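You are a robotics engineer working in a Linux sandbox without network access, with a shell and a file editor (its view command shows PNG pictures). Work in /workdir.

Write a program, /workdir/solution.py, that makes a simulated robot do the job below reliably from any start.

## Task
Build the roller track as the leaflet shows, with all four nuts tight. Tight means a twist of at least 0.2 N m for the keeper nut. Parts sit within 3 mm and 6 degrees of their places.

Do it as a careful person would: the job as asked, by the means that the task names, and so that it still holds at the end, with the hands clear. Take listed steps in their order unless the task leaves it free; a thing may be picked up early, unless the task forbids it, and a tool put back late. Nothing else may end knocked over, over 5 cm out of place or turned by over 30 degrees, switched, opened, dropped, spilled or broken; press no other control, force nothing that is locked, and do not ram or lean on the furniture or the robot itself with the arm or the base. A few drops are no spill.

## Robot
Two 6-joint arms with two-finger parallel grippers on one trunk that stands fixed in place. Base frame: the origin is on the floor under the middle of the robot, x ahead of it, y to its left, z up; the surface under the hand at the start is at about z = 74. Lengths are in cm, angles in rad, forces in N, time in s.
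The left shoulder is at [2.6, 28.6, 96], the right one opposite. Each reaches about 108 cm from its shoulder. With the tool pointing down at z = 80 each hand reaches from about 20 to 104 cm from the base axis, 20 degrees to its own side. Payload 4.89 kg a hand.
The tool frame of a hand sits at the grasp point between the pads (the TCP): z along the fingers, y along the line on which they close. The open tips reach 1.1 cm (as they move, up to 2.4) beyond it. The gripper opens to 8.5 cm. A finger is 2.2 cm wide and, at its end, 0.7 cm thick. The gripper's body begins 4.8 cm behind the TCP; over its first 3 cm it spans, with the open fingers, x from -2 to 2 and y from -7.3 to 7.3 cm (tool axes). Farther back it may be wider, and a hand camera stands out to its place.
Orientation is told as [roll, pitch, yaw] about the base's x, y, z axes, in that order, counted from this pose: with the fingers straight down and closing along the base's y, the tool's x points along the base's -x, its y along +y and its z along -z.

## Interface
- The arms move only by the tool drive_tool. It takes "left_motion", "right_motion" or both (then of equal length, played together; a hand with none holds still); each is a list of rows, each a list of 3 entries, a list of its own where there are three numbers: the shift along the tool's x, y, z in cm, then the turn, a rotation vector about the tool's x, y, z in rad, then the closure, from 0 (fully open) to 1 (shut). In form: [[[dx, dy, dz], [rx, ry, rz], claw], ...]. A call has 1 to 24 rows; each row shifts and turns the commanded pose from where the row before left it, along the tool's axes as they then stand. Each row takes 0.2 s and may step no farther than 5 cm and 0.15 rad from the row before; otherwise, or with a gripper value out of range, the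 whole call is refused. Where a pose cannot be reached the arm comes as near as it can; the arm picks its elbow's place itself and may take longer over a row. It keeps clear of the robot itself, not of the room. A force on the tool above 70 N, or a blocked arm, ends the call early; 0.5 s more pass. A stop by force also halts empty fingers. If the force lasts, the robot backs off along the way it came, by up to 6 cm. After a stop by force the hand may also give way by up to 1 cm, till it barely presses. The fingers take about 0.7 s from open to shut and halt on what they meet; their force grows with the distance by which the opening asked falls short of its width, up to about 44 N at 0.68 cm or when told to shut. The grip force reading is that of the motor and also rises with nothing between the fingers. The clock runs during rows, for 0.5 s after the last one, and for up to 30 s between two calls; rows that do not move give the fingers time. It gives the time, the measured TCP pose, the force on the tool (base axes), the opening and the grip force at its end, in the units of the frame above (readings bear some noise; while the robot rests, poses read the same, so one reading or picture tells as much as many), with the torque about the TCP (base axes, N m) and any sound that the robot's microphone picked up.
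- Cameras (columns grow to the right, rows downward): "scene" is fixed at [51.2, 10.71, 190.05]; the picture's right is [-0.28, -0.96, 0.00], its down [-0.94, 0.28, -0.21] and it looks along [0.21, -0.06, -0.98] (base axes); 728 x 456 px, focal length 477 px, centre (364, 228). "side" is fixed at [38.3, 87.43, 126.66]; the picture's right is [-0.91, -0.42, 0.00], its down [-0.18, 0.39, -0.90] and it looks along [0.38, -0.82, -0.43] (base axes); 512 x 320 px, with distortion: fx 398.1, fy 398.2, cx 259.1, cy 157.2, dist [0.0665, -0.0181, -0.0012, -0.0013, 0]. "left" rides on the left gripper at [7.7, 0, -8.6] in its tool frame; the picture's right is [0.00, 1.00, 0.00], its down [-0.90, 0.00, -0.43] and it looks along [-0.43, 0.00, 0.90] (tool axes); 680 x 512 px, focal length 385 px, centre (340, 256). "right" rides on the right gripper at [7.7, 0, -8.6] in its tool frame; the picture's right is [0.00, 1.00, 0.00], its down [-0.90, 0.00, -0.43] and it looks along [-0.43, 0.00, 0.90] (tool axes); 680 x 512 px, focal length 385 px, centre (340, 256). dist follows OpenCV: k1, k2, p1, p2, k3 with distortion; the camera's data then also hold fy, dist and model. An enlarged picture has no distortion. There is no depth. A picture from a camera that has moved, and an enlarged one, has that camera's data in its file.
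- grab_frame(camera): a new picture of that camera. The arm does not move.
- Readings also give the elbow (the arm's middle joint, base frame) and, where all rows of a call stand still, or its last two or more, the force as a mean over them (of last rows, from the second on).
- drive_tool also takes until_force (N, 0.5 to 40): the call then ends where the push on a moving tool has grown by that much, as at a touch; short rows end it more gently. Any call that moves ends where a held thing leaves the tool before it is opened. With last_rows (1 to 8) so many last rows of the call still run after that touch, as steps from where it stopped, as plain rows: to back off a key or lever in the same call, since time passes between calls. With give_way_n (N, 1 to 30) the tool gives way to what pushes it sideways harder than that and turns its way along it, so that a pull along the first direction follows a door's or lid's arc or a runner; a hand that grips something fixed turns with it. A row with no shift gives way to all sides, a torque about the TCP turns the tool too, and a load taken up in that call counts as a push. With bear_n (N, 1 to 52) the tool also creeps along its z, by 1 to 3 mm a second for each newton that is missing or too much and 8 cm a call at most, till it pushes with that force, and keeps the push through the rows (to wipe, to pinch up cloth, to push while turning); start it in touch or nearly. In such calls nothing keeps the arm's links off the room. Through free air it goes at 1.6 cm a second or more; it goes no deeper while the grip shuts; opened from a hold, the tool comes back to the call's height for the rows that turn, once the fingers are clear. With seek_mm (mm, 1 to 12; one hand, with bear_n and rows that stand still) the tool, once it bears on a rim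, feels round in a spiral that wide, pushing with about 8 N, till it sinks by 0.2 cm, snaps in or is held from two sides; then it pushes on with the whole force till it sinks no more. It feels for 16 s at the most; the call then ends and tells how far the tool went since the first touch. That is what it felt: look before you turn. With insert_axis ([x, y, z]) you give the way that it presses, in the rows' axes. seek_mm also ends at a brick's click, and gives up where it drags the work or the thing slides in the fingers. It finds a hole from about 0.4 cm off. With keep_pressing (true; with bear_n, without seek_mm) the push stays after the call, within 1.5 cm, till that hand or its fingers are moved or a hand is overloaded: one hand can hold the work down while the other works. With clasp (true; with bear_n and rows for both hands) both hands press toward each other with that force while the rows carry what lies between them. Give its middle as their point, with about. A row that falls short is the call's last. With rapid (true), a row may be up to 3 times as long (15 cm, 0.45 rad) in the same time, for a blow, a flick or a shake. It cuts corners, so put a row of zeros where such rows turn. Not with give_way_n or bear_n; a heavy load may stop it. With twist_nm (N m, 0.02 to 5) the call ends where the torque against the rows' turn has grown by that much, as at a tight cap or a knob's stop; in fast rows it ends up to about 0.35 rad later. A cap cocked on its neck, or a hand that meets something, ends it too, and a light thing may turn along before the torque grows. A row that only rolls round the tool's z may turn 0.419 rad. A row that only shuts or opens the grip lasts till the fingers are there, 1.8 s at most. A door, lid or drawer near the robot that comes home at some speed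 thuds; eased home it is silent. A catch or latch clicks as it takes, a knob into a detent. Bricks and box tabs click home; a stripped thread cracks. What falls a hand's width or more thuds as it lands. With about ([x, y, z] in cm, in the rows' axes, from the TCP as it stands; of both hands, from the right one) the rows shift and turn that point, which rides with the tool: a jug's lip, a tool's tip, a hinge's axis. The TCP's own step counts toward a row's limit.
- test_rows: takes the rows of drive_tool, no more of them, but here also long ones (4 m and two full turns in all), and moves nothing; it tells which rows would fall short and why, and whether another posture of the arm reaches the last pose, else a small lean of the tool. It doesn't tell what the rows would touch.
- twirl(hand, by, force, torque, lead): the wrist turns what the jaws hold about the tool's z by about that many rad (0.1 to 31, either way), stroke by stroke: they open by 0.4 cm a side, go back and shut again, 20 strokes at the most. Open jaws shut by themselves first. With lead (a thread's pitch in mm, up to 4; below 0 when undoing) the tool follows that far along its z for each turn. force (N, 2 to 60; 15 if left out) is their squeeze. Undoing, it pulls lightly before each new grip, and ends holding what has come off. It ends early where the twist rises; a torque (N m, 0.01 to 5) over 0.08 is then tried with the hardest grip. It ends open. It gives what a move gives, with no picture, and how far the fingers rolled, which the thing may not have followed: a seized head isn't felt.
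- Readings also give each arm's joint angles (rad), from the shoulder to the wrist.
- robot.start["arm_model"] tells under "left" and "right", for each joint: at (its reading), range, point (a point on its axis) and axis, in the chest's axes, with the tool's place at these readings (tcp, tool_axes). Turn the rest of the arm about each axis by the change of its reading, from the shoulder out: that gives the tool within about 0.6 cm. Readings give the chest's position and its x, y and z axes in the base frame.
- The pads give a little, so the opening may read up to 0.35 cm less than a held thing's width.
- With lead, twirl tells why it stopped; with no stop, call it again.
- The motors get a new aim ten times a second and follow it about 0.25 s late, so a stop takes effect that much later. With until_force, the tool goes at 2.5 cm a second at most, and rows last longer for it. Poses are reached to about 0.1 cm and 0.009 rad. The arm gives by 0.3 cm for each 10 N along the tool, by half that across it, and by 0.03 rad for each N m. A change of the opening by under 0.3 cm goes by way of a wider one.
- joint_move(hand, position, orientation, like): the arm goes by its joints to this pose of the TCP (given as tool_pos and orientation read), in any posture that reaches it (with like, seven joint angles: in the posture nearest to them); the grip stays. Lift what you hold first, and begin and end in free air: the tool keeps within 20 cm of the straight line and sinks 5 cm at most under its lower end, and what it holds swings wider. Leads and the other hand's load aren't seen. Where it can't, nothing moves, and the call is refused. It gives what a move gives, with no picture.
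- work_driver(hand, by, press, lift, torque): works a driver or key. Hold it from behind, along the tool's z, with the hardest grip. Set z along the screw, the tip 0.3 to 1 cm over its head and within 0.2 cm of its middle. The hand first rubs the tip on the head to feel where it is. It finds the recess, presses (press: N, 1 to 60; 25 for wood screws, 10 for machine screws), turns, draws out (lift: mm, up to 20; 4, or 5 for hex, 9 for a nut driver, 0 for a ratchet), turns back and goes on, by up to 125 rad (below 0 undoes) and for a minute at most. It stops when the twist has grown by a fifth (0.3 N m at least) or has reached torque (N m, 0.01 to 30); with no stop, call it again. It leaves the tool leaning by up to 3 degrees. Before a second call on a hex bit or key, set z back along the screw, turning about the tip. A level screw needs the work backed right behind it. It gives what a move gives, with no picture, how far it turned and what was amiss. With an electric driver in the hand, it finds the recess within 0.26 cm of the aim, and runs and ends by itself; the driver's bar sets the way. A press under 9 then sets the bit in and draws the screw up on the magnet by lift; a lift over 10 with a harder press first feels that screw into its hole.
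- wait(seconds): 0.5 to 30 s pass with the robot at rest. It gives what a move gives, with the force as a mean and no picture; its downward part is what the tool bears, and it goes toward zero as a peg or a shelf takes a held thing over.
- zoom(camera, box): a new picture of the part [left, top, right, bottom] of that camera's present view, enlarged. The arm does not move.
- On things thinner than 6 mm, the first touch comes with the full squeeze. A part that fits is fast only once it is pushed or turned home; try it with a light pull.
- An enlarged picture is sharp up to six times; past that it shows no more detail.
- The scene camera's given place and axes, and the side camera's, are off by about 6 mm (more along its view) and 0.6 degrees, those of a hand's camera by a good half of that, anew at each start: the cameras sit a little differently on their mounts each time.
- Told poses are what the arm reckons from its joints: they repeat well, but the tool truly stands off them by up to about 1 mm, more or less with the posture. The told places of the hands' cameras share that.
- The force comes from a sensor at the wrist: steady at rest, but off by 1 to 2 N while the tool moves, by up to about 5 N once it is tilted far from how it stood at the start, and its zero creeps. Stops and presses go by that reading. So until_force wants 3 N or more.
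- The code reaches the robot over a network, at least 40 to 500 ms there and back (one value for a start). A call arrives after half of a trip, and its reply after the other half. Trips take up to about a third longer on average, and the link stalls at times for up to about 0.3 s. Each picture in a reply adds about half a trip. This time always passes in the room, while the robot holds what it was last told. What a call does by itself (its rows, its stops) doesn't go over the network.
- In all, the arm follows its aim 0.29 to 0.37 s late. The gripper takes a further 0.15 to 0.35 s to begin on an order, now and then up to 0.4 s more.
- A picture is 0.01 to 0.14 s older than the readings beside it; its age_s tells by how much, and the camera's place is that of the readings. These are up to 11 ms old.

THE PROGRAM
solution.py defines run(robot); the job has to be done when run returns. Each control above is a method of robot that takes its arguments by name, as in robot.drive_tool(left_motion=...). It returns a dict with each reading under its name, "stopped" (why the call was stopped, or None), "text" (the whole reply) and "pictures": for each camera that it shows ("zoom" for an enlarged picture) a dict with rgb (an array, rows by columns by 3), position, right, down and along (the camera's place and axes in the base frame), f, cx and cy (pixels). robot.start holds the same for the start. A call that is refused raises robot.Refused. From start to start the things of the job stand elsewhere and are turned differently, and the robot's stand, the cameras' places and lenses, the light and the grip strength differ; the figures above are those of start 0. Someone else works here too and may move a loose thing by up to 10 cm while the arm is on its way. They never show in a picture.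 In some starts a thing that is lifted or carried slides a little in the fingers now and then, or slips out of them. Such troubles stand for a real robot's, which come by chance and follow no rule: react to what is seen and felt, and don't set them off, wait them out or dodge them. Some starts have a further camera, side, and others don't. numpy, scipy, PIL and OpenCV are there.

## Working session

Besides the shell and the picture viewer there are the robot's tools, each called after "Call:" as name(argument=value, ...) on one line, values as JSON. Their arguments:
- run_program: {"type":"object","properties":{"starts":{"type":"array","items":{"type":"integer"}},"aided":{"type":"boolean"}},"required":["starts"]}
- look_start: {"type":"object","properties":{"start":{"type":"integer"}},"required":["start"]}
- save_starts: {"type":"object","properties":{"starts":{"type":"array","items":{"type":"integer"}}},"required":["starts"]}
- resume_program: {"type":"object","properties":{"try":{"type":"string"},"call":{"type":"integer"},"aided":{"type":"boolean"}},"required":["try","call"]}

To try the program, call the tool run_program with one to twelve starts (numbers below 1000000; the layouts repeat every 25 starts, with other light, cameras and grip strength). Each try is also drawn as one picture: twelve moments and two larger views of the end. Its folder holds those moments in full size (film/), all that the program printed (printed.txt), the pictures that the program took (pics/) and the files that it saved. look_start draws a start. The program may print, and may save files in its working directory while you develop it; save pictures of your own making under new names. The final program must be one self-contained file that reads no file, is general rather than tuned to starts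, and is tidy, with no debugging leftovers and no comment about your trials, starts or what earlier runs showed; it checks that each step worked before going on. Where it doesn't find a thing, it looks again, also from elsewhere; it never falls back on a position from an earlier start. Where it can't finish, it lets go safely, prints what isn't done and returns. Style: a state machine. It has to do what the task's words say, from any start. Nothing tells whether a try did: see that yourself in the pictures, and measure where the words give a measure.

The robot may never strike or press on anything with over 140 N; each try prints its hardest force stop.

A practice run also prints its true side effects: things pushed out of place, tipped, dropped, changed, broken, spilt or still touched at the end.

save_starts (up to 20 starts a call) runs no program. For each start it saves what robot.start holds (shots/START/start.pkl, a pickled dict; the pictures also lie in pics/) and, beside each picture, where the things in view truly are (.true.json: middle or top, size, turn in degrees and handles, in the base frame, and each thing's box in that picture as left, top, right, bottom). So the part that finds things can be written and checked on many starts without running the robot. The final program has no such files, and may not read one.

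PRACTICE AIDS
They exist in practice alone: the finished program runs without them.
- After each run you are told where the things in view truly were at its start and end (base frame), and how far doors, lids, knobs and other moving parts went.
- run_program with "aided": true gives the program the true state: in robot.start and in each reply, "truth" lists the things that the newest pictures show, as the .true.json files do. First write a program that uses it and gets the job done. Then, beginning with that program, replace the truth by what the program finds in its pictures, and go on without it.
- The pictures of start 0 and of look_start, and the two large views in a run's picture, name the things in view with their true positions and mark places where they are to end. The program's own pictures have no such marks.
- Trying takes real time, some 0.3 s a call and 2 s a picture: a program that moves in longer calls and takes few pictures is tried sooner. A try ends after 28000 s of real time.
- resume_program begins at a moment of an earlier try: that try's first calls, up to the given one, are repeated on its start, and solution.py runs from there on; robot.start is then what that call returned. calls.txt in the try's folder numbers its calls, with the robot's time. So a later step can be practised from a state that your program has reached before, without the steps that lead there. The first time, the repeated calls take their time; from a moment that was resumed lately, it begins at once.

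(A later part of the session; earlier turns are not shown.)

```bash
cd /workdir; cat src/g_spot.py
```

```text
# ----------------------------------------------------------------------------------------------
# Finding the loose parts: colour proposes, edges decide.
# ----------------------------------------------------------------------------------------------

SEARCH_CELL = 0.25
SURE, FAIR, LIKELY, FAINT = 0.68, 0.56, 0.48, 0.36  # levels of credibility
IN_PLACE = 0.27  # how far a part may seem to be off its seat


def colours(world, sight):
    """For each kind, how well each pixel suits it."""
    if sight.colours is None:
        warm, green, bright = tints(sight)
        hue = green / np.maximum(warm, 0.3)
        grey = ramp(warm, 0.08, 0.2) * ramp(warm, 0.7, 0.55)
        plate = np.float32(sight.cover([(PLATE, world.plate)], 2))
        contrast = bright - (np.median(bright[plate > 0]) if plate.any() else 0)
        off_plate = 1 - np.maximum(plate, np.float32(0.5) * sight.cover([(LEAFLET, world.leaflet)]))
        maps = {BLOCK: ramp(warm, 0.55, 0.9) * ramp(hue, 0.06, 0.13) * ramp(hue, 0.37, 0.29),
                BAR: ramp(warm, 0.7, 1.2) * ramp(hue, 0.2, 0.28),
                STOP: ramp(warm, 1.0, 1.3) * ramp(hue, 0.15, 0.09),
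                ROLLER: grey * (off_plate + plate * ramp(contrast, 0.0, 0.25)),
                GUIDE: grey * (off_plate * ramp(bright, -0.8, -0.2) + plate * ramp(contrast, 0.05, 0.4)),
                NUT: grey * (off_plate * ramp(bright, 0.2, -0.1) + plate * ramp(contrast, -0.05, -0.3))}
        sight.colours = {kind: (255 * suits).astype(np.uint8) for kind, suits in maps.items()}
    return sight.colours


def footprint(kind, T):
    """A filter that responds to the part's outline from above, filled, amid something else."""
    flat = kind.skin @ T[:2, :3].T / SEARCH_CELL
    half = math.ceil(abs(flat).max()) + 4
    inside = np.zeros((2 * half + 1,) * 2, np.uint8)
    for hull in kind.shape.hulls:
        corners = np.round(hull @ T[1::-1, :3].T / SEARCH_CELL + half).astype(np.int32)
        cv2.fillConvexPoly(inside, cv2.convexHull(corners), 1)
    near, far = (cv2.dilate(inside, np.ones((k, k))) for k in (3, 7))
    return (inside / inside.sum() - 0.8 * (far - near) / (far - near).sum()).astype(np.float32)


def proposals(world, kind, sights, known, region):
    """Places in a region of the table where a kind's colour shows, best first, each with likely poses."""
    x, y = (np.arange(low, high, SEARCH_CELL) for low, high in region.T)
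    cells = np.stack(np.meshgrid(x, y, [0], indexing="ij"), -1)[:, :, 0]
    ground = apply(world.plate, cells + 0.9 * Z * (abs(cells[..., :2]) < PLATE.high[:2]).all(-1, keepdims=True))
    unexplained = [1 - sight.cover(sight.blockers + [part.body for part in known], 2) for sight in sights]
    scores, lies, top = [], [], np.float32(0)
    for rank, rest in enumerate(kind.rests):
        points = ground + rest[:3, 3]
        votes, total = np.zeros(cells.shape[:2]), 1e-9
        for sight, free in zip(sights, unexplained):
            pixels = sight.project(points)
            weight = sight.frames(pixels) * sample(free, pixels) * unit(sight.eye - points)[..., 2] ** 6
            votes, total = votes + weight * sample(colours(world, sight)[kind], pixels) / 255, total + weight
        votes = ((votes / total) ** 1.5).astype(np.float32)
        for yaw in kind.yaws(rest):
            lies.append((rank, turn(yaw * Z) @ rest))
            score = cv2.filter2D(votes, -1, footprint(kind, lies[-1][1]), borderType=cv2.BORDER_CONSTANT)
            scores.append(cv2.convertScaleAbs(np.maximum(score, 0), alpha=255))
            top = np.maximum(top, score)
    peaks = np.argwhere((top == cv2.dilate(top, np.ones((9, 9)))) & (top > 0.12))
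    for i, j in sorted(peaks, key=lambda peak: -top[tuple(peak)]):
        order = np.argsort([-int(score[i, j]) for score in scores])[:12 if kind.is_long else None]
        yield [(lies[k][0], world.plate @ shifted(lies[k][1], cells[i, j])) for k in order]


def clearest(sights, kind, T, others, count):
    """The pictures that show most of a part; of a bar, those that show an end, if any do."""
    points = apply(T, kind.skin[:30]) + 0.3 * Z
    if kind is BAR:
        ends = apply(T, [hole + s * X for hole in BAR_HOLES for s in SIDES]) + 0.6 * Z
        sights = [sight for sight in sights if sight.sees(ends, others).any()] or sights
    shown = [(sight.sees(points, others).mean() ** 2 * sight.scale(T[:3, 3]) * unit(sight.eye - T[:3, 3])[2] ** 2, sight)
             for sight in sights]
    return [sight for merit, sight in sorted(shown, key=lambda entry: -entry[0])[:count] if merit > 1]


def refit(world, kind, T, sights, others, slack):
    """A part's pose from its edges; one that lies flat is kept so."""
    if kind is BAR:
        T = fit(kind.shape, T, sights, (1, 1, 0.02, 1e-3, 1e-3, 0.2), slack, None, others)
        T = lock_on(kind.shape, T, sights, np.arange(-2.5, 2.5, 0.1)[:, None] * T[:3, 1], others)[1]
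    freedom = (1, 1, 0.3, 0.08, 0.08, 0.2)
    for level, height in kind.levelled(T, 0.015):
        if abs(world.height(T[:3, 3]) - height) < 0.2:
            T, freedom = shifted(level, (height - world.height(T[:3, 3])) * Z), (1, 1, 0.02, 1e-3, 1e-3, 0.2)
        elif not kind.is_long:
            T, freedom = level, (1, 1, 0.2, 1e-3, 1e-3, 0.2)
    return fit(kind.shape, T, sights, freedom, slack, None, others)


def clutter(kind, T, sights, others):
    """The share of a part's faces that shows edges which the part hasn't got."""
    edgy = [np.zeros(1)]
    for sight in sights:
        points = apply(T, kind.skin[:400] * 0.95)
        pixels, edges = sight.project(points[sight.sees(points, others)]), sight.outline(kind.shape, T, others)[1]
        plain = pixels[norm(pixels[:, None] - edges).min(1, initial=99) > 1.5 + 0.13 * sight.scale(T[:3, 3])]
        edgy.append(ramp(np.sqrt(sample(sight.tensor(0), plain)[:, ::2].sum(1)), 0.08, 0.2))
    return np.concatenate(edgy).mean()


def credibility(world, kind, T, sights, others):
    """How well a part at this pose explains the pictures, by edges and by colour, from 0 to 1."""
    suits = [np.zeros(1)]
    for sight in sights:
        points = apply(T, kind.skin[:300] * 0.85)
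        pixels = sight.project(points[sight.sees(points, others)])
        is_glare = sample(sight.rgb, pixels)[:, :2].min(1) > 245
        suits.append(np.maximum(sample(colours(world, sight)[kind], pixels) / 255, 0.5 * is_glare))
    shown = support(kind.shape, T, sights, others, 0.07) - (clutter(kind, T, sights, others) if kind is BLOCK else 0)
    return shown * (0.5 + 0.5 * ramp(np.concatenate(suits).mean(), 0.1, 0.55))


def overlaps(kind, T, bodies):
    """Whether a part would cut into one of the bodies, or coincide with it."""
    skin, core = apply(T, kind.skin[:400]), apply(T, kind.skin[:100] / 2)
    return any((shape.distance(apply(inv(B), skin)) < -0.25).mean() > 0.04
               or (shape.distance(apply(inv(B), core)) < 0).mean() > 0.3 for shape, B in bodies)


def rate(world, kind, T, views, others, relief):
    """A loose part's credibility and pose; it counts against it to lean, above all where there's nothing to lean on."""
    points = apply(T, kind.skin[:300])
    is_uneven = np.ptp(points[:, 2] - relief.headroom(points, 1)) > 0.3
    is_square = abs(T[2, :3]).max() > math.cos(0.04) or kind.levelled(T, 0.04)
    merit = credibility(world, kind, T, views, others) - (0 if is_square else 0.05 if is_uneven else 0.18)
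    return merit * (not overlaps(kind, T, others)), T


def examine(world, kind, guesses, sights, known, relief):
    """The best pose of a part near some guesses, with its credibility."""
    others = world.fixtures() + [part.body for part in known]
    views = clearest(sights, kind, relief.lay(kind, guesses[0][1]), others, 3)
    shifts = grid(0.5 + 0.1 * kind.half.max(), 0.18) @ world.plate[:3, :3].T
    tries = [(*lock_on(kind.shape, relief.lay(kind, T), views[:2], shifts, others), rank, T) for rank, T in guesses]
    results = []
    for rank in {entry[2] for entry in tries}:
        _, locked, _, T = best([entry for entry in tries if entry[2] == rank])
        starts = [relief.lay(kind, pose(locked[:3, 3], T[:3, :3])), locked]
        if rank == guesses[0][0]:
            starts.append(relief.lay(kind, guesses[0][1]))
        for start in starts:
            fitted = refit(world, kind, start, views, others, 0.3 + 0.03 * kind.half.max())
            results.append((rate(world, kind, fitted, views, others, relief)[0] - 0.05 * (rank > 0), fitted))
    return best(results)


def heart(world, kind, place, sights, known):
    """The point above a place on the table at which the pictures show most of a kind's colour."""
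    heights = world.plate[2, 3] + np.arange(0.7, 9, 0.2)
    points, votes = (place * (1, 1, 0) + grid(2, 0.2) + heights[:, None, None] * Z).reshape(-1, 3), 0
    for sight in sights:
        free = 1 - sight.cover(sight.blockers + [part.body for part in known])
        suits = cv2.GaussianBlur(np.float32(colours(world, sight)[kind] * free), (0, 0), 0.7 * sight.scale(place))
        votes = votes + sample(suits, sight.project(points)) * sight.frames(sight.project(points))
    return points[np.argmax(votes - 3 * world.height(points))]


def examine_askew(world, kind, place, sights, known, relief):
    """The best pose of a part about a place, however it may be turned, with its credibility."""
    rng = np.random.default_rng(0)
    others = world.fixtures() + [part.body for part in known]
    views = clearest(sights, kind, pose(place + 2 * Z), others, 3)
    middle = heart(world, kind, place, views, known)
    shifts = np.array(list(itertools.product(ticks(0.5, 0.25), ticks(0.5, 0.25), ticks(0.7, 0.35))))
    tries = [pose(middle, swing(Z, unit(rng.normal(size=3))) @ rot(rng.uniform(0, 2 * np.pi) * Z))
             for _ in range(400 if kind.axis is None else 100)]
    for spread in (0.2, 0.12, 0):
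        locked = sorted((lock_on(kind.shape, T, views, shifts, others) for T in tries), key=lambda entry: -entry[0])
        tries = [T @ turn(rng.normal(0, spread, 3) * (k > 0)) for _, T in locked[:16] for k in range(6 if spread else 1)]
    results = [(0.0, tries[0])]
    for T in tries:
        T = fit(kind.shape, T, views, (1, 1, 1, 0.2, 0.2, 0.2), 0.35, None, others)
        if len(showing(views, kind, T, others, 0.5)) > 1:
            flat = [refit(world, kind, relief.lay(kind, level), views, others, 0.3) for level, _ in kind.levelled(T, 0.2)]
            results += [rate(world, kind, candidate, views, others, relief) for candidate in (T, *flat)]
    merit, T = best(results)
    return merit - 0.05, T


def yellow_depth(world, sight, bars):
    """For each pixel, about how many cm it lies inside a patch of a bar's colour; nought where that can't be told."""
    yellow = cv2.morphologyEx(np.uint8(colours(world, sight)[BAR] > 110), cv2.MORPH_CLOSE, np.ones((13, 13)))
    inside, outside = (cv2.distanceTransform(mask, cv2.DIST_L2, 3) for mask in (yellow, 1 - yellow))
    return np.clip((inside - outside) / (sight.f / 27), -0.6, 1) * (1 - sight.cover(sight.blockers + bars, 3))


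def trace_bar(world, sights, bars):
    """The pose of the line in space that runs through most yellow, apart from the given bars, or None.

    A population of lines, each given by its two ends, is bred towards it."""
    rng = np.random.default_rng(0)
    fields = [(sight, yellow_depth(world, sight, bars)) for sight in sights]
    seeds = [(sight, np.argwhere(field > 0.25)[:, ::-1]) for sight, field in fields]
    lines = [sight.onto(rng.choice(pixels, (1500, 2)), world.plate[2, 3] + rng.uniform(0.5, 8, (1500, 2, 1)))
             for sight, pixels in seeds if len(pixels) > 100]
    if len(lines) < 2:
        return None
    lines = np.vstack(lines)
    for noise in np.geomspace(1, 0.03, 40):
        lines[..., 2] = np.clip(lines[..., 2], world.plate[2, 3] + 0.4, world.plate[2, 3] + 14)
        along = unit(lines[:, 1] - lines[:, 0])
        along *= np.sign(along @ along[0])[:, None]
        points = lines.mean(1)[:, None] + np.linspace(-12.9, 12.9, 18)[:, None] * along[:, None]
        views = [(sight.project(points), sight, field) for sight, field in fields]
        scores = sum((sample(field, pixels) * sight.frames(pixels)).sum(1) for pixels, sight, field in views)
        fittest = points[np.argsort(-scores)[:60]][:, [0, -1]]
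        a, b, c = rng.choice(fittest, (3, 300))
        lines = np.vstack([fittest, a + 0.6 * (b - c) + rng.normal(0, noise, a.shape)])
    along = unit(lines[0, 1] - lines[0, 0])
    across = unit(np.cross(along, Z))
    return pose(lines[0].mean(0), np.transpose([across, along, np.cross(across, along)]))


def examine_bars(world, sights, known, relief):
    """Credibilities and poses of bars, which may lie flat, lean on something or stand on edge."""
    others = world.fixtures() + [part.body for part in known]
    bars = [body for body in others if body[0] is BAR.shape]
    while (traced := trace_bar(world, sights, bars)) is not None:
        views = clearest(sights, BAR, traced, others, 3)
        starts = [relief.lay(BAR, pose(traced[:3, 3], swing(traced[:3, 2], Z) @ traced[:3, :3]))]
        starts += [traced @ turn(roll * Y) for roll in np.arange(-2, 4) * np.pi / 6]
        fits = [refit(world, BAR, T, views, others, 0.5) for T in starts]
        rated = [rate(world, BAR, T, views, others, relief) for T in fits]
        merit, T = best((merit - 0.05 * (k > 0), T) for k, (merit, T) in enumerate(rated))
        bars.append((BAR.shape, T if merit > LIKELY else traced))
        yield merit, T


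def spot(world, kind, sights, wanted, region=TABLE_TOP, without=()):
    """Up to so many parts of a kind that the pictures show, other than the known ones."""
    known = [part for part in world.parts if part not in without]
    relief = Relief(world.plate, [body for body in world.bodies(without) if body[0] is not LEAFLET])
    found = []
    for guesses in itertools.islice(proposals(world, kind, sights, known, region), 2 * wanted + 6):
        if sum(merit > SURE for merit, _ in found) < wanted:
            found.append(examine(world, kind, guesses, sights, known, relief))
    if kind is BAR:
        found += itertools.islice(examine_bars(world, sights, known, relief), wanted + 1)
    elif len(sights) > 1:
        for merit, T in found[:wanted + 2]:
            if merit < SURE and sum(entry[0] > SURE for entry in found) < wanted:
                found.append(examine_askew(world, kind, T[:3, 3], sights, known, relief))
    parts = []
    for merit, T in sorted(found, key=lambda entry: -entry[0]):
        if merit > LIKELY - world.lenience and len(parts) < wanted and not overlaps(kind, T, [part.body for part in parts]):
            parts.append(Part(kind, T))
    return parts


def around(world, place, reach):
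    """The region of the table about a place."""
    return np.clip(apply(inv(world.plate), place)[:2] + np.array([[-reach], [reach]]), *TABLE_TOP)


def realign(world, sight, others):
    """Corrects a picture's camera by the plate's edges in it. Returns where the plate stands by the arm's readings."""
    plate = fit(PLATE, world.plate, [sight], (0.2, 0.2, 0.1, 0.003, 0.003, 0.005), 0.25, None, others)
    sight.camera = world.plate @ inv(plate) @ sight.camera
    sight.blockers = [(shape, world.plate @ inv(plate) @ T) for shape, T in sight.blockers]
    return plate


def showing(sights, kind, T, others, share):
    """The pictures that would show so much of a part."""
    return [sight for sight in sights if sight.sees(apply(T, kind.skin[:60]) + 0.3 * Z, others).mean() > share]


def examine_seat(world, kind, seat, sights, without=()):
    """The credibility and the pose of a part that is in a seat, or clearly caught on the way into it."""
    seated, others = world.seat_pose(kind, seat), world.bodies(without)
    views = clearest(sights, kind, seated, others, 2)
    tries = []
    for rise in np.arange(0, kind.entry, 0.45):
        T = fit(kind.shape, shifted(seated, rise * Z), views, (0.05, 0.05, 0.03, 3e-3, 3e-3, 0.015), 0.15, None, others)
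        merit = credibility(world, kind, T, views, others)
        tries.append((merit - 0.15 * (rise > 0), merit, T))
    return best(tries)[1:]


def is_seated(world, kind, seat, sights, without=()):
    merit, T = examine_seat(world, kind, seat, sights, without)
    return merit > LIKELY and kind.apart(world.seat_pose(kind, seat), T)[0] < IN_PLACE


def recognise(world, part, sights):
    """Finds a loose part again, where it was or near by; tells whether it did."""
    kind, others = part.kind, world.bodies([part])
    if part.stud is not None:
        merit, part.pose = examine_seat(world, kind, part.stud, sights, [part])
        return merit > FAIR
    views = clearest(sights, kind, part.pose, others, 3)
    tries = [refit(world, kind, part.pose, views, others, 0.35)]
    merits = [credibility(world, kind, tries[0], views, others) + 0.05]
    if merits[0] < SURE + 0.1:
        for found in spot(world, kind, sights, 1, around(world, part.place, 10 + kind.half.max()), [part]):
            tries.append(found.pose)
            merits.append(credibility(world, kind, found.pose, clearest(sights, kind, found.pose, others, 3), others))
    merit, part.pose = best(zip(merits, tries))
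    return merit > LIKELY - world.lenience


def adopt(world, kind, sights):
    """Takes note of missing parts that turn out to be in or on a seat."""
    for seat in world.free_seats(kind):
        T = world.seat_pose(kind, seat)
        views = showing(sights, kind, T, world.bodies(), 0.4)
        if world.missing(kind) and views and not any(norm(part.place - T[:3, 3]) < 1.5 for part in world.loose(kind)):
            merit, seen = examine_seat(world, kind, seat, views)
            if merit > SURE:
                part = Part(kind, seen)
                if kind is NUT:
                    part.stud = seat
                elif kind.apart(T, seen)[0] < IN_PLACE:
                    part.pose, part.seat = T, seat
                world.parts.append(part)


def review(world, sights, region):
    """Brings the loose parts in a region up to date with new pictures, and looks for the missing ones."""
    for part in world.loose():
        near = (abs(apply(inv(world.plate), part.place)[:2] - region.mean(0)) < np.diff(region, axis=0) / 2).all()
        views = showing(sights, part.kind, part.pose, world.bodies([part]), 0.7)
        if near and views and not recognise(world, part, views):
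            world.parts.remove(part)
    for kind in (BAR, STOP, ROLLER, BLOCK, GUIDE, NUT):
        adopt(world, kind, sights)
        if world.missing(kind):
            world.parts += spot(world, kind, sights, world.missing(kind), region)


def fit_held(kind, hold, sight, others):
    """The pose of a part between the fingers, where it may have slid or turned, and its support."""
    expected, axes = sight.tool @ inv(hold), sight.tool[:3, :3]
    steady = fit(kind.shape, expected, [sight], (0.2, 0.1, 0.05, 0.01, 0.01, 0.03), 0.2, axes, others)
    pads = shifted(sight.tool, 1.5 * axes[:, 2])
    tries = [lock_on(kind.shape, pads @ turn(angle * Y) @ inv(pads) @ expected, [sight],
                     grid(1.2, 0.1, axes[:, 0], axes[:, 2]), others) for angle in np.arange(-8, 9) * 0.05]
    starts = [steady] + [T for _, T in sorted(tries, key=lambda entry: -entry[0])[:2]]
    slid = [fit(kind.shape, T, [sight], (0.5, 0.1, 0.5, 0.02, 0.1, 0.03), 0.2, axes, others) for T in starts]
    fits = []
    for T in (steady, *slid):
        shown = support(kind.shape, T, [sight], others, 0.03)
        doubt = 0.1 * (T is not steady) + 0.7 * angle_between(T, expected) + 0.1 * abs((T - expected)[:3, 3] @ axes[:, 0])
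        fits.append((shown - doubt, shown, T))
    return best(fits)[1:]
```

```bash
cd /workdir; cat src/i_job.py
```

```text
# ----------------------------------------------------------------------------------------------
# The job, as a state machine.
# ----------------------------------------------------------------------------------------------

PITCH = 1.25  # mm
TIGHT, TIGHT_ENOUGH = 0.35, 0.26  # N m: the torque for the nuts, and the least that will do if the fingers slip
PLATE_FOUND = 0.42  # the share of the plate's edges that has to show
NUT_START = 0.74  # how far above its seat a nut meets the thread
MOST_MOVES, MOST_SEARCHES, MOST_TRIES = 80, 4, 3


def backward(tool):
    """The way out of a grip: as nearly up as the pads allow."""
    return unit(Z - tool[2, 1] * tool[:3, 1])


def torque_reached(report):
    """The torque that the report of a twirl tells of."""
    slipped_at = re.search(r"at about ([\d.]+) N m", report)
    return TIGHT if "torque asked for" in report else float(slipped_at[1]) if slipped_at else 0.0


def told_sight(picture):
    """A picture with the camera's pose as the robot tells it."""
    return Sight(picture, pose(picture["position"], np.transpose([picture[k] for k in ("right", "down", "along")])))


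class Job:
    """Each state is a method that returns the next state. Between moves, the hands are at cruising height."""

    def __init__(self, robot):
        self.robot, self.readings = robot, dict(robot.start)
        self.arms = [Arm(robot, self.readings, side) for side in ("right", "left")]
        self.world = World()
        self.overviews = [robot.start["pictures"]["scene"]]  # pictures to look for the plate in
        self.overview = None  # the one that shows it best
        self.move = None
        self.hold = None  # the tool's pose in the frame of the part that is being moved
        self.target = None  # the pose that this part is to get
        self.goal = None  # the tool's pose that gives it that
        self.hint = None  # where to look first for something that has gone astray
        self.inspected = 0  # how many kinds of parts have been checked as a whole
        self.moves = self.searches = self.tries = 0

    def run(self):
        state = self.locate
        while state:
            try:
                state = state()
            except self.robot.Refused as refusal:
                self.note(f"a call was refused: {refusal}")
                state = None if state == self.finish else self.finish

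    # Helpers

    def note(self, text):
        print(f"{self.readings['clock']:6.0f} s  {text}")

    def park(self, arm):
        if norm(arm.tool[:3, 3] - arm.home[:3, 3]) > 3:
            arm.drive(route(self.world, arm, arm.home) or [arm.aim])

    def travel(self, arm, goal, load=None):
        """Takes a hand to cruising height above a pose, with the other arm out of the way."""
        poses = route(self.world, arm, goal, load)
        if poses is None:
            return False
        for other in self.arms:
            if other is not arm:
                self.park(other)
        return arm.drive(poses)

    def busy_first(self):
        return sorted(self.arms, key=lambda arm: arm is not self.move.arm)

    def view(self, arms, target, distance, direction):
        """A list with a picture of a point in the plate's frame, or an empty one if no hand gets there."""
        world = self.world
        for arm, T in viewpoints(world, arms, apply(world.plate, target), distance, world.plate[:3, :3] @ direction)[:6]:
            arm.aim_fingers(FULL_OPENING)
            if self.travel(arm, T):
                return [arm.look()]
        return []

    def scan(self, sides, offset=0):
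        """Pictures of the halves of the table."""
        sights = []
        for side in sides:
            for x, y in ((-12, 24), (-12, 47), (11, 47), (11, 24), (15, 0), (-15, 0))[:6 if side < 0 else 4]:
                sights += self.view(self.arms[::-side], (x + offset, side * y - offset, 0), 31, (0.1 * offset, 0, -1))
        return sights

    def is_holding(self):
        """Whether the part is in the fingers; after a stop they first get time to close on nothing."""
        arm = self.move.arm
        if self.readings["stopped"] and arm.claw == 1:
            arm.set_fingers(0)
        return arm.claw == 1 and -0.6 < arm.opening - self.move.width < 0.25

    def height_left(self):
        return self.move.arm.tool[2, 3] - self.goal[2, 3]

    def watch(self):
        """Looks how the part sits in the fingers, and sets the goal by that; tells whether it could be made out."""
        world, move = self.world, self.move
        part, sight = move.part, move.arm.look()
        merit, T = fit_held(part.kind, self.hold, sight, world.bodies())
        if merit > FAINT:
            self.hold = inv(T) @ sight.tool
        part.pose, target = sight.tool @ inv(self.hold), self.target
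        if move.seat is not None:
            plate = realign(world, sight, [other.body for other in (part, *world.parts)])
            target = part.kind.nearest(plate @ part.kind.seats[move.seat], target)
        self.goal = target @ self.hold
        return merit > FAINT

    def can_seat(self):
        """Whether the hold, as it now is, will do to bring the part into its seat."""
        arm, kind = self.move.arm, self.move.part.kind
        poses = shifted(np.array([self.goal] * 2), np.outer((0.25, kind.entry), Z))
        room = self.world.relief().grade_arm(arm, poses, hand_points(self.move.width))
        off_axis = norm(inv(self.hold)[:2, 3])
        is_askew = kind is NUT and (tilt_of(self.goal) > NUT_TILT + 0.03 or off_axis > 0.25)
        return room.min() > 0 and arm.reaches(poses, -0.1).all() and not is_askew

    def withdraw(self):
        """Opens the fingers a little and takes them up to cruising height."""
        arm = self.move.arm
        if arm.claw == 1:
            arm.set_fingers(max(self.move.width, arm.opening) + 2 * RELEASE_SWEEP)
        if self.world.height(arm.aim[:3, 3]) < 2 * CRUISE:
            arm.go(arm.within_reach(shifted(arm.aim, 2.5 * backward(arm.aim))[None])[0], 1.0)
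        self.travel(arm, arm.aim)

    def setback(self, text, is_lost=False):
        """Ends a move that went wrong, and has the place looked at again."""
        part = self.move.part
        self.note(f"{part.kind.name}: {text}")
        if not is_lost:
            self.move.arm.troubles.append(self.move.pick)
        self.hint, self.inspected = part.place, max(self.inspected - is_lost, 0)
        if is_lost and part in self.world.parts:
            self.world.parts.remove(part)
        self.withdraw()
        return self.search

    def slipped(self):
        self.move.part.pose = self.move.arm.tool @ inv(self.hold)
        return self.setback("it slipped out of the fingers", is_lost=True)

    # States: finding things

    def locate(self):
        """Finds the plate and the leaflet roughly."""
        world, sights = self.world, [told_sight(picture) for picture in self.overviews]
        plate, shown, self.overview = max([(*match_plate(sight, guess_plate(sight)[1], 2.5), sight) for sight in sights],
                                          key=lambda entry: entry[1])
        if shown < PLATE_FOUND:
            return self.step_aside
        world.plate = pose((*plate[:2, 3], TABLE_HEIGHT), plate[:3, :3])
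        self.overview.camera = world.plate @ inv(plate) @ self.overview.camera
        world.leaflet = find_leaflet([self.overview], world.plate)
        choose_homes(world, self.arms)
        return self.survey

    def step_aside(self):
        """Draws the hands back from over the table, and takes new pictures with every camera."""
        self.world.plate = None
        self.searches += 1
        if self.searches > MOST_SEARCHES:
            return self.finish
        for arm in self.arms:
            out = (arm.tool[:3, 3] - arm.base) * (1, 1, 0)
            arm.go(pose(arm.base + unit(out) * max(norm(out) - 10, 36) + 16 * Z, arm.aim[:3, :3]), 4.0)
        self.overviews = [self.robot.grab_frame(camera=name)["pictures"][name] for name in self.robot.start["pictures"]]
        return self.locate

    def survey(self):
        """Looks over the whole table from close by, calibrates the hands' cameras and finds the parts."""
        world, sights, close = self.world, [], []
        for arm in self.arms:
            sights += self.scan([arm.outward])
            for angle in (-1.3, 0.3, 1.9):
                close += self.view([arm], (0, 4 * arm.outward, 2), 26, rot(-arm.outward * angle * Z) @ (0.4, 0, -1))
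        sights += close
        for arm in self.arms:
            own = [sight for sight in sights if sight.arm is arm] or [arm.look()]
            arm.tint = np.median([table_tint(sight) for sight in own], 0)
            arm.mount = pose(np.median([find_fingers(sight)[:3, 3] for sight in own[:4]], 0), MOUNT[:3, :3])
            for sight in own:
                sight.camera = sight.tool @ arm.mount
        if not close:
            return self.step_aside
        rough = best([match_plate(sight, world.plate, 3.0)[::-1] for sight in close])[1]
        plate = calibrate(sights, rough, [(LEAFLET, world.leaflet)])
        if support(PLATE, plate, close) < PLATE_FOUND:
            return self.step_aside
        self.overview.camera = plate @ inv(world.plate) @ self.overview.camera
        world.plate = plate
        world.leaflet = find_leaflet([self.overview, *sights], plate)
        review(world, sights, TABLE_TOP)
        self.note(f"found {len(world.parts)} parts")
        return self.choose

    def search(self):
        """Looks about the place of a mishap, and if that doesn't help, over the whole table from new angles."""
        world, hint, self.hint = self.world, self.hint, None
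        if hint is not None:
            target = apply(inv(world.plate), hint) * (1, 1, 0) + 3 * Z
            sights = [sight for direction in ((0, 0.35, -1), (0.5, 0, -1), (0, -0.35, -1))
                      for sight in self.view(self.busy_first(), target, 29, direction)]
            review(world, sights, around(world, hint, 25))
        if hint is None or world.missing(self.move.part.kind):
            review(world, self.scan(SIDES, 3 * (-1) ** self.searches * ((self.searches + 1) // 2)), TABLE_TOP)
        return self.choose

    def choose(self):
        """Picks the next move, in the leaflet's order."""
        world = self.world
        complete = len(list(itertools.takewhile(lambda kind: not world.free_seats(kind), KINDS)))
        self.inspected = min(self.inspected, complete)
        self.moves += 1
        if self.inspected == len(KINDS) or self.moves > MOST_MOVES:
            return self.finish
        if self.inspected < complete:
            return self.inspect
        move = plan(world, self.arms, KINDS[complete]) if world.loose(KINDS[complete]) else None
        if move is None:
            self.searches += 1
            world.lenience = min(0.06 * (self.searches - 1), 0.15)
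            for arm in self.arms:
                arm.troubles.clear()
            return self.search if self.searches <= MOST_SEARCHES else self.finish
        self.move, self.tries = move, 0
        self.hold = inv(move.part.pose) @ move.pick
        self.target = move.goal @ inv(self.hold)
        return self.approach

    # States: moving a part

    def approach(self):
        """Brings the hand above the part and looks whether it's still there."""
        world, move = self.world, self.move
        arm, part, before = move.arm, move.part, move.part.pose
        arm.aim_fingers(move.width + 2 * (PICK_SWEEP + (0, 0, 0.2, 0.6)[move.room]))
        if not self.travel(arm, shifted(move.pick, (8 if part.kind is BAR else 3) * backward(move.pick))):
            return self.setback("no way to it")
        if not recognise(world, part, [arm.look()]):
            part.pose = before
            return self.setback("not where it was", is_lost=True)
        distance, angle = part.kind.apart(before, part.pose)
        part.pose = part.kind.nearest(part.pose, before)
        if distance > 1.5:
            self.hint = part.place
            return self.search
        if distance > 0.3 or angle > 0.1:
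            return self.choose
        return self.drag if move.width == DRAGGED else self.grip

    def drag(self):
        """Presses the shut fingers on the part and draws it along, then has it looked at again."""
        move = self.move
        arm, part, press = move.arm, move.part, move.part.pose @ self.hold
        arm.set_fingers(0)
        above = shifted(press, 2 * Z)
        arm.drive([*line(arm.aim, above), *line(above, shifted(press, -0.6 * Z), 0.5)], until_force=TOUCH)
        if arm.tool[2, 3] - press[2, 3] > 0.7:
            return self.setback("something is in the fingers' way")
        arm.shift((move.goal - move.pick)[:3, 3], 0.6, bear_n=10, insert_axis=(-arm.aim[2, :3]).tolist())
        arm.shift(Z)
        arm.troubles.append(move.pick)
        part.pose = self.target
        part.shifts += 1
        self.withdraw()
        self.note(f"{part.kind.name} dragged clear")
        self.hint = part.place
        return self.search

    def grip(self):
        """Lowers the fingers round the part and shuts them."""
        arm, part = self.move.arm, self.move.part
        pick = part.pose @ self.hold
        above = arm.within_reach(shifted(pick, 3 * backward(pick))[None])[0]
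        arm.drive([*line(arm.aim, above), *line(above, pick, 1.0)], until_force=TOUCH)
        if not self.readings["stopped"]:
            arm.home_in(pick, 0.07)
        if norm(arm.tool[:3, 3] - pick[:3, 3]) > 0.3:
            return self.setback("something is in the fingers' way")
        self.hold = inv(part.pose) @ arm.tool
        arm.set_fingers(0)
        if not self.is_holding():
            return self.setback("the fingers missed it")
        self.hold[:3, 3] -= (self.hold[:3, 3] @ self.hold[:3, 1]) * self.hold[:3, 1]
        self.world.parts.remove(part)
        return self.carry if part.stud is None else self.tighten

    def carry(self):
        move = self.move
        load = apply(inv(self.hold), move.part.kind.skin[:150])
        arrived = self.travel(move.arm, self.target @ self.hold, load)
        if not self.is_holding():
            return self.slipped()
        if not arrived:
            return self.put_aside
        return self.set_down if move.seat is None else self.line_up

    def put_aside(self):
        """Gives up the part's target for a spot on the table, from where it can be taken afresh."""
        move = self.move
        part = move.part
        self.note(f"{part.kind.name}: to be taken afresh")
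        part.pose = move.arm.tool @ inv(self.hold)
        self.tries += 1
        goal = Planner(self.world, self.arms, part.kind).parking(move, self.hold)
        if goal is None or self.tries > MOST_TRIES + 2:
            self.lower()
            return self.setback("put down where the hand was", is_lost=True)
        self.move, self.target = move._replace(seat=None), goal @ inv(self.hold)
        return self.carry

    def lower(self):
        """Lowers what the hand holds till something takes its weight."""
        arm = self.move.arm
        arm.shift(-self.world.height(arm.aim[:3, 3]) * Z, 1.0, until_force=TOUCH)

    def set_down(self):
        """Puts the part on the table."""
        arm = self.move.arm
        self.watch()
        above, below = shifted(self.goal, 3 * Z), shifted(self.goal, -1.5 * Z)
        arm.drive([*line(arm.aim, above), *line(above, below, 0.5)], until_force=TOUCH)
        return self.let_go

    def let_go(self):
        """Leaves the part on the table, and looks how it lies."""
        arm, part = self.move.arm, self.move.part
        if not self.is_holding():
            return self.slipped()
        part.pose = arm.tool @ inv(self.hold)
        self.withdraw()
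        self.world.parts.append(part)
        part.shifts += 1
        if not recognise(self.world, part, [arm.look()]):
            return self.setback("not where it was put", is_lost=True)
        self.note(f"{part.kind.name} set down on the table")
        return self.choose

    def line_up(self):
        """Brings the part just above its seat, by sight."""
        arm, kind = self.move.arm, self.move.part.kind
        for _ in range(5):
            if not self.is_holding():
                return self.slipped()
            if not self.watch():
                break
            if not self.can_seat():
                return self.put_aside
            above = shifted(self.goal, (kind.entry + HOVER) * Z)
            if norm(above[:3, 3] - arm.tool[:3, 3]) < 0.35 and angle_between(above, arm.tool) < 0.03:
                arm.home_in(above, 0.045, apply(inv(self.hold), kind.half * Y))
                return self.insert
            arm.go(above, 1.0, until_force=TOUCH)
        arm.troubles.append(self.move.goal)
        return self.put_aside

    def insert(self):
        """Slides the part home, or a nut onto its stud; where it lands on a rim, it feels for the hole."""
        arm, kind = self.move.arm, self.move.part.kind
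        for _ in range(3):
            before = self.height_left()
            arm.shift(-(before + 0.25) * Z, 0.3 if kind is NUT else 0.5, until_force=TOUCH)
            if self.height_left() < 0.2 + NUT_START * (kind is NUT) or self.height_left() > before - 0.15:
                break
        if kind is not NUT and self.height_left() > 0.2 and self.is_holding():
            arm.drive([arm.aim] * 2, bear_n=10, seek_mm=4, insert_axis=(-arm.aim[2, :3]).tolist())
        if not self.is_holding():
            return self.slipped()
        if kind is NUT and abs(self.height_left() - NUT_START) < 0.25:
            return self.tighten
        if kind is not NUT and self.height_left() < 0.35:
            return self.confirm
        arm.shift((kind.entry + HOVER - self.height_left()) * Z, 1.0)
        self.tries += 1
        if self.tries < MOST_TRIES:
            return self.line_up
        arm.troubles.append(self.move.goal)
        return self.put_aside

    def tighten(self):
        """Runs a nut down its stud till the torque is reached."""
        arm, part = self.move.arm, self.move.part
        for _ in range(6):
            arm.take_in(self.robot.twirl(hand=arm.side, by=25, torque=TIGHT, lead=PITCH), True)
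            if self.readings["stopped"]:
                break
        arm.aim_fingers(arm.opening)
        if torque_reached(self.readings["stopped"] or "") < TIGHT_ENOUGH:
            part.pose = self.target
            return self.setback("it didn't get tight", is_lost=True)
        return self.confirm

    def confirm(self):
        """Lets go, and looks whether the part sits in its place."""
        world, move = self.world, self.move
        part = move.part
        self.withdraw()
        sight = move.arm.look()
        part.pose = world.seat_pose(part.kind, move.seat)
        realign(world, sight, [other.body for other in (part, *world.parts)])
        if not is_seated(world, part.kind, move.seat, [sight]):
            return self.setback("not in its place", is_lost=True)
        part.seat, part.stud = move.seat, None
        world.parts.append(part)
        self.note(f"{part.kind.name} in place")
        self.searches, world.lenience = 0, 0.0
        return self.choose

    # States: checking and ending

    def inspect(self):
        """Checks the parts that have been built in and could have been knocked out again."""
        world = self.world
        parts = [part for part in world.parts if part.seat is not None and not world.is_locked(part)]
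        sights = [sight for side in SIDES if parts
                  for sight in self.view(self.busy_first(), (0, 9 * side, 4), 25, (0.2, 0, -1))]
        for sight in sights:
            realign(world, sight, [part.body for part in world.parts])
        for part in parts:
            views = showing(sights, part.kind, part.pose, world.bodies([part]), 0.6)
            if views and not is_seated(world, part.kind, part.seat, views, [part]):
                self.note(f"{part.kind.name}: no longer in its place")
                world.parts.remove(part)
                self.move, self.hint = self.move._replace(part=part), part.place
                return self.search
        self.inspected += 1
        return self.choose

    def finish(self):
        """Lets go of anything still held, clears the hands away and tells what is left undone."""
        if self.world.plate is None:
            print("Not done: the base plate wasn't found, so nothing was built.")
            return None
        for kind in KINDS:
            if self.world.free_seats(kind):
                print(f"Not done: {len(self.world.free_seats(kind))} of the {kind.name}s not in place.")
        if self.move and self.is_holding():
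            self.lower()
            self.withdraw()
        for arm in self.arms:
            self.park(arm)
        return None


def run(robot):
    Job(robot).run()
```

```bash
cd /workdir; cat src/h_plan.py
```

```text
# ----------------------------------------------------------------------------------------------
# Choosing what to take, how to hold it and where to put it.
# ----------------------------------------------------------------------------------------------

PICK_SWEEP, RELEASE_SWEEP = 0.35, 0.3  # how far each finger stands off the part, at the least
HOVER = 0.35  # how far above its entry a part is lined up
NUT_TILT = 0.14  # how far the hand may tilt while it turns a nut
DRAGGED = 0.0  # the width of the grip that stands for dragging a part under the shut fingers
Move = collections.namedtuple("Move", "cost arm part width pick room goal seat")
Grasps = collections.namedtuple("Grasps", "poses widths costs")
Holds = collections.namedtuple("Holds", "cost tool room")


def tilt_of(T):
    return np.arccos(np.clip(-T[..., 2, 2], -1, 1))


def is_in_close_view(points):
    """Which points in the tool's frame the hand's camera sees from about straight on."""
    local = apply(inv(MOUNT), points)
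    return abs(local[:, 1] / local[:, 2] + 0.35) < 0.18


@functools.lru_cache(None)
def grasps(kind):
    """Ways to hold a kind of part, up to its likenesses, as tool poses in its frame."""
    pad = np.array([(x, 0, z) for x in np.arange(-1.05, 1.1, 0.1) for z in np.arange(-3.55, -0.1, 0.1)])
    length = np.eye(3)[kind.half.argmax()]
    steepest = 45 if kind.is_long else 90 if kind in (GUIDE, STOP) else 180
    angles = np.r_[-steepest:steepest + 1:7.5, (-5, -2.5, 2.5, 5) if kind is NUT else ()]
    found = []
    ways = [(pinch, rot(angle * pinch) @ -(X if pinch is Z else Z))
            for pinch in kind.pinches for angle in np.radians([0] if kind.axis == pinch.argmax() else angles)]
    for pinch, ahead in ways:
        R = np.array([np.cross(pinch, ahead), pinch, ahead]).T
        width, face = 2 * kind.half @ pinch, (kind.shape.high @ pinch - 0.02) * Y
        for depth, offset in itertools.product(kind.depths, kind.offsets):
            is_for_turning_over = kind is NUT and offset != 0
            if is_for_turning_over and not 0.5 < ahead @ Z < 0.9:
                continue
            tip = depth * R[:, 2] + offset * length
            contact = (pad + face) @ R.T + tip
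            contact = contact[kind.shape.distance(contact) < 0.02]
            G = pose(tip - finger_tip(width) * R[:, 2], R)
            x, _, z = apply(inv(G), kind.skin).T
            if len(contact) > (24 if is_for_turning_over else 35) and not (z < -4.2 - 3 * ramp(abs(x), 2.5, 5)).any():
                lever = norm(contact.mean(0) * (1 - pinch))
                is_blind = kind is BAR and not is_in_close_view(apply(inv(G), BAR_HOLES)).any()
                found.append((G, width, math.log(500 / len(contact)) + 0.25 * lever + 0.02 * lever ** 2 + 2.5 * is_blind))
    return Grasps(*[np.array(column) for column in zip(*found)])


def holds(relief, arm, kind, T, sweep, rise=1.5, among=slice(None), ways=None):
    """For each grasp, the best way for an arm to hold a part at T with it, and to lift it by so much."""
    poses, widths, _ = ways or grasps(kind)
    tools = kind.likenesses(T)[:, None] @ poses
    tilt, lean = tilt_of(tools), abs(tools[..., 2, 1])
    possible = np.zeros(tilt.shape, bool)
    possible[:, among] = True
    possible &= (tilt < 1.1) & (lean < 0.6)
    possible[possible] = arm.reaches(shifted(tools[possible], rise * Z), 0.2)
    spare, roll, _ = arm.posture(tools[possible])
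    strain = np.where(possible, 2 * tilt + 2 * tilt ** 2 + 2 * lean, np.inf)
    strain[possible] += 0.05 * abs(roll) + ramp(abs(roll), 2.4, 3) + 0.4 * ramp(spare, 2.5, 0.5)
    strain[possible] += arm.distrust(tools[possible])
    every = np.arange(len(poses))
    found = Holds(np.full(len(poses), np.inf), tools[0].copy(), np.zeros(len(poses), int))
    for choice, width in itertools.product(strain.argsort(0), set(widths)):
        k = every[(strain[choice, every] < found.cost) & (widths == width)]
        if len(k):
            room = relief.grade_arm(arm, tools[choice[k], k], hand_points(width, sweep))
            room *= relief.has_room(arm, arm.within_reach(shifted(tools[choice[k], k], (CRUISE + 1) * Z)))
            cost = strain[choice[k], k] + np.array([np.inf, 1.2, 0.3, 0])[room]
            better = cost < found.cost[k]
            k = k[better]
            found.cost[k], found.tool[k], found.room[k] = cost[better], tools[choice[k], k], room[better]
    return found


def cheapest(moves):
    return min((move for move in moves if move and np.isfinite(move.cost)), key=lambda move: move.cost, default=None)


def is_by_plate(points):
    return (abs(points[:, :2]) < PLATE.high[:2] + 4).all(1).any()


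def gets_shut_in(world, arms, part):
    """Whether a part would be hard to pick up once the seats that may come before its own are filled."""
    if not is_by_plate(apply(inv(world.plate) @ part.pose, part.kind.skin)):
        return False
    built = [Part(kind, world.plate @ seat) for kind in KINDS[:KINDS.index(part.kind) + 1] for seat in kind.seats]
    relief = Relief(world.plate, world.fixtures() + [other.body for other in built if not world.are_near(part, other, 0.4)])
    return all(holds(relief, arm, part.kind, part.pose, PICK_SWEEP).room.max() < 2 for arm in arms)


def top_of(part, offset):
    """The middle of a part's top, or of a bar's top so far along it."""
    section = part.kind.shape.corners * (1, part.kind is not BAR, 1)
    return apply(part.pose, offset * Y) + (section @ part.pose[2, :3]).max() * Z


def trail(part, offset, direction, path):
    """Poses of a part that is dragged by a spot; where that is off its middle, the far end trails behind."""
    T, spot = part.pose, top_of(part, offset)
    lead = np.sign(offset) * T[:3, 1] if offset else direction
    angle = math.atan2(np.cross(lead, direction)[2], lead @ direction)
    turns = angle - 2 * np.arctan(math.tan(angle / 2) * np.exp(-path / (abs(offset) + BAR.half[1])))
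    return np.array([pose(spot + gone * direction, rot(a * Z)) @ shifted(T, -spot) for gone, a in zip(path, turns)])


def remembered(method):
    """Makes a planner's method work out each answer only once."""
    def recall(self, *arguments):
        if (method, arguments) not in self.memory:
            self.memory[method, arguments] = method(self, *arguments)
        return self.memory[method, arguments]
    return recall


class Planner:
    """Plans the next move of a part of one kind, in the world as it stands, without some of its parts."""

    def __init__(self, world, arms, kind, without=()):
        self.world, self.arms, self.kind, self.without = world, arms, kind, list(without)
        self.grasps = grasps(kind)
        self.memory = {}

    @remembered
    def relief(self, part):
        return self.world.relief([part, *self.without])

    @remembered
    def picks(self, arm, part):
        """Holds of a part where it lies, unless another lies on it."""
        relief = self.relief(part)
        found = holds(relief, arm, self.kind, part.pose, PICK_SWEEP)
        is_buried = relief.lay(self.kind, part.pose)[2, 3] > part.place[2] + 1.2 and any(
            other.place[2] > part.place[2] and self.world.are_near(part, other, 0.5)
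            for other in self.world.loose() if other not in [part, *self.without])
        return found._replace(cost=found.cost + (np.inf if is_buried else 0))

    @remembered
    def puts(self, arm, seat):
        """Holds of a part in a seat, unless something lies over it."""
        world, kind = self.world, self.kind
        goal = world.seat_pose(kind, seat)
        found = holds(self.relief(None), arm, kind, goal, RELEASE_SWEEP, kind.entry + HOVER)
        loose = Relief(world.plate, [part.body for part in world.loose() if part not in self.without])
        extra = np.inf if loose.headroom(apply(goal, kind.skin), 1).min() < 0 else 0
        if kind is NUT:
            extra += np.where(tilt_of(found.tool) < NUT_TILT, 8 * tilt_of(found.tool), np.inf)
        return found._replace(cost=found.cost + extra)

    def move(self, arm, part, puts, seat, extra=0.0):
        """The best move that takes a part and ends in one of the given holds."""
        picks = self.picks(arm, part)
        cost = picks.cost + self.grasps.costs + puts.cost + extra
        k = cost.argmin()
        cost = cost[k] + 0.005 * norm(picks.tool[k, :3, 3] - puts.tool[k, :3, 3]) + 0.2 * self.arms.index(arm)
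        return Move(cost, arm, part, self.grasps.widths[k], picks.tool[k], picks.room[k], puts.tool[k], seat)

    def direct(self, parts, seats):
        """A move straight to a seat; the hardest seat comes first, while there is a choice of parts."""
        moves = [cheapest(self.move(arm, part, self.puts(arm, seat), seat) for arm in self.arms for part in parts)
                 for seat in seats]
        return max(filter(None, moves), key=lambda move: move.cost, default=None)

    def spots(self, part, towards, rest):
        """Some spots on the free table, the handiest first, each as a list of poses that rest there."""
        world, kind, relief = self.world, self.kind, self.relief(part)
        cells = np.array([(x, y, 0) for x in np.arange(-21, 18, 3.0) for y in np.arange(-48, 49, 3.0)])
        places = apply(world.plate, cells)
        reach = np.array([norm((places - arm.base)[:, :2]) for arm in self.arms]).max(0)
        cost = 0.3 * norm(places - part.place) + norm(places - towards) + 3 * np.maximum(reach - 84, 0)
        cost += np.maximum(12 - relief.edge_gap(places), 0)
        yaws = np.arange(0, kind.yaws(rest).max() + 0.01, np.pi / 4)
        ring = np.array([rot(angle * Z)[0] for angle in np.arange(12) * np.pi / 6])
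        used = []
        for k in np.argsort(cost):
            if len(used) < 24 and all(norm(cells[k] - cell) > 5 for cell in used):
                poses = []
                for T in [pose(cells[k], rot(yaw * Z)) @ rest for yaw in yaws]:
                    outline = apply(T, kind.skin[:100]) * (1, 1, 0)
                    rim = apply(world.plate, np.vstack([outline, *(outline + 3 * ring[:, None])]))
                    if relief.edge_gap(rim).min() > 0 and relief.headroom(rim, 2).min() > -0.05 and not is_by_plate(outline):
                        poses.append(world.plate @ T)
                if poses:
                    used.append(cells[k])
                    yield poses

    def relay(self, part, seats, rest):
        """A move to a spot on the table, from where the part can go on to one of the seats, if any are given."""
        onward = [(arm, self.puts(arm, seat).cost + self.grasps.costs) for arm in self.arms for seat in seats]
        takers = {arm: np.isfinite(self.picks(arm, part).cost) for arm in self.arms}
        if not any(map(np.any, takers.values())) or (seats and not any(np.isfinite(c).any() for _, c in onward)):
            return None
        towards = self.world.seat_pose(self.kind, seats[0])[:3, 3] if seats else part.place
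        hold_at = functools.partial(holds, self.relief(part), kind=self.kind, sweep=PICK_SWEEP)
        moves = []
        for poses in self.spots(part, towards, rest):
            for T in poses:
                later = min([(cost + hold_at(arm, T=T, among=np.isfinite(cost)).cost).min() for arm, cost in onward],
                            default=0.0)
                if np.isfinite(later):
                    moves += [self.move(arm, part, hold_at(arm, T=T, among=among), None, later)
                              for arm, among in takers.items()]
            if sum(np.isfinite(move.cost) for move in moves) >= 4:
                break
        return cheapest(moves)

    def drag(self, part):
        """A move that draws a part along under the shut fingers, to where it can be picked up."""
        kind, relief = self.kind, self.relief(part)
        core = kind.skin[:200] * (1 - 0.33 / kind.half)
        is_rolling = kind.axis is not None and not kind.is_upright_round(part.pose)
        moves = []
        for offset, angle in itertools.product((0, -6, 6, -11, 11) if kind is BAR else (0,), np.arange(16) * np.pi / 8):
            direction = self.world.plate[:3, :3] @ rot(angle * Z)[0]
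            risk = 3 * norm(np.cross(direction, part.pose[:3, kind.axis])) if is_rolling else 0
            for length in (1.5, 2, 2.5, 3, 4, 5.5, 8, 11, 16, 22):
                path = np.arange(0.5, length + 0.1, 0.5)
                poses = trail(part, offset, direction, path)
                points = apply(poses, core)
                is_open = relief.headroom(points, 0).min() > 0 and relief.edge_gap(points[-1]).min() > 0
                move = self.stroke(part, offset, path[:, None] * direction) if is_open else None
                if move is None:
                    break
                picks = [holds(relief, arm, kind, relief.lay(kind, poses[-1]), PICK_SWEEP) for arm in self.arms]
                later = min((found.cost + self.grasps.costs).min() for found in picks)
                moves.append(move._replace(cost=move.cost + later + risk + 0.25 * length))
                if max(found.room.max() for found in picks) == 3:
                    break
        return cheapest(moves)

    @remembered
    def presses(self, arm, part, offset):
        """The best tool poses that put the shut fingers' lowest edge on a part's top, and their costs."""
        tilts = [0 * Z] + [tilt * rot(k * np.pi / 4 * Z)[0] for tilt in (0.06, 0.13, 0.25, 0.4, 0.6, 0.8) for k in range(8)]
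        turns = self.world.plate[:3, :3] @ [rot(tilt) @ rot(k * np.pi / 8 * Z) @ DOWN for tilt in tilts for k in range(16)]
        edges = np.clip(-5 * turns[:, 2], -1, 1) * (1.1, 0.7, 0) + finger_tip(0) * Z
        tools = np.array([pose(top_of(part, offset) - R @ edge, R) for R, edge in zip(turns, edges)])
        cost = 3 * tilt_of(tools) + 0.1 * abs(arm.posture(tools)[1]) + arm.distrust(tools)
        cost += sum(self.tightness(arm, part, shifted(tools, rise * Z)) for rise in (0, 1))
        cost[~self.relief(part).has_room(arm, arm.within_reach(shifted(tools, CRUISE * Z)))] = np.inf
        keep = np.argsort(cost)[:min(40, np.isfinite(cost).sum())]
        return tools[keep], cost[keep]

    def tightness(self, arm, part, tools):
        """A cost for how little room the shut hand has at each of an array of poses."""
        room = self.relief(part).grade_arm(arm, tools, hand_points(DRAGGED)) * arm.reaches(tools, 0.2)
        return np.array([np.inf, 0.5, 0.1, 0])[room]

    def stroke(self, part, offset, shifts):
        """The best move that presses on a part and takes the fingers along a path."""
        moves = []
        for arm in self.arms:
            tools, cost = self.presses(arm, part, offset)
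            if len(tools):
                cost = cost + np.max([self.tightness(arm, part, shifted(tools, shift)) for shift in shifts[::-2]], 0)
                tool = tools[cost.argmin()]
                moves.append(Move(cost.min(), arm, part, DRAGGED, tool, 0, shifted(tool, shifts[-1]), None))
        return cheapest(moves)

    def parking(self, move, hold):
        """A tool pose that has a part on or just over the free table, with the hold that the hand has on it."""
        way = Grasps(hold[None], np.array([move.width]), np.zeros(1))
        for gap, rest in itertools.product((0.2, 0.6, 1.2), self.kind.rests):
            for T in itertools.chain.from_iterable(self.spots(move.part, move.part.place, rest)):
                found = holds(self.relief(move.part), move.arm, self.kind, shifted(T, gap * Z), RELEASE_SWEEP, ways=way)
                if np.isfinite(found.cost[0]):
                    return found.tool[0]
        return None


def candidate_moves(world, arms, kind):
    """Moves towards filling a kind's seats, or None for each way that is barred, in the order of preference."""
    parts, seats = world.loose(kind), world.free_seats(kind)
    for part in parts:
        if part.stud is not None:
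            yield Planner(world, arms, kind, [part]).direct([part], [part.stud])
    parts = [part for part in parts if part.stud is None]
    planner = Planner(world, arms, kind)
    for part in world.loose():
        if part.stud is None and gets_shut_in(world, arms, part):
            yield planner.direct([part], seats) if part.kind is kind else None
            yield Planner(world, arms, part.kind).relay(part, [], part.kind.rests[0])
    yield planner.direct(parts, seats)
    for rest, part in itertools.product(kind.rests, parts):
        yield planner.relay(part, seats, rest)
    sites = parts + [Part(kind, world.seat_pose(kind, seat)) for seat in seats]
    for other in sorted(world.loose(), key=lambda other: (other.shifts, other not in parts, -other.place[2])):
        if other.stud is None and other.shifts < 6 and any(world.are_near(site, other, 4) for site in sites):
            planner = Planner(world, arms, other.kind)
            for rest in other.kind.rests + [TOPPLING_BAR] * (other.kind is BAR):
                yield planner.relay(other, [], rest)
            yield planner.drag(other)


def plan(world, arms, kind):
    """The next move: freeing a part, to a seat, by way of the table, turning a part over, or clearing the way."""
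    return next(filter(None, candidate_moves(world, arms, kind)), None)
```

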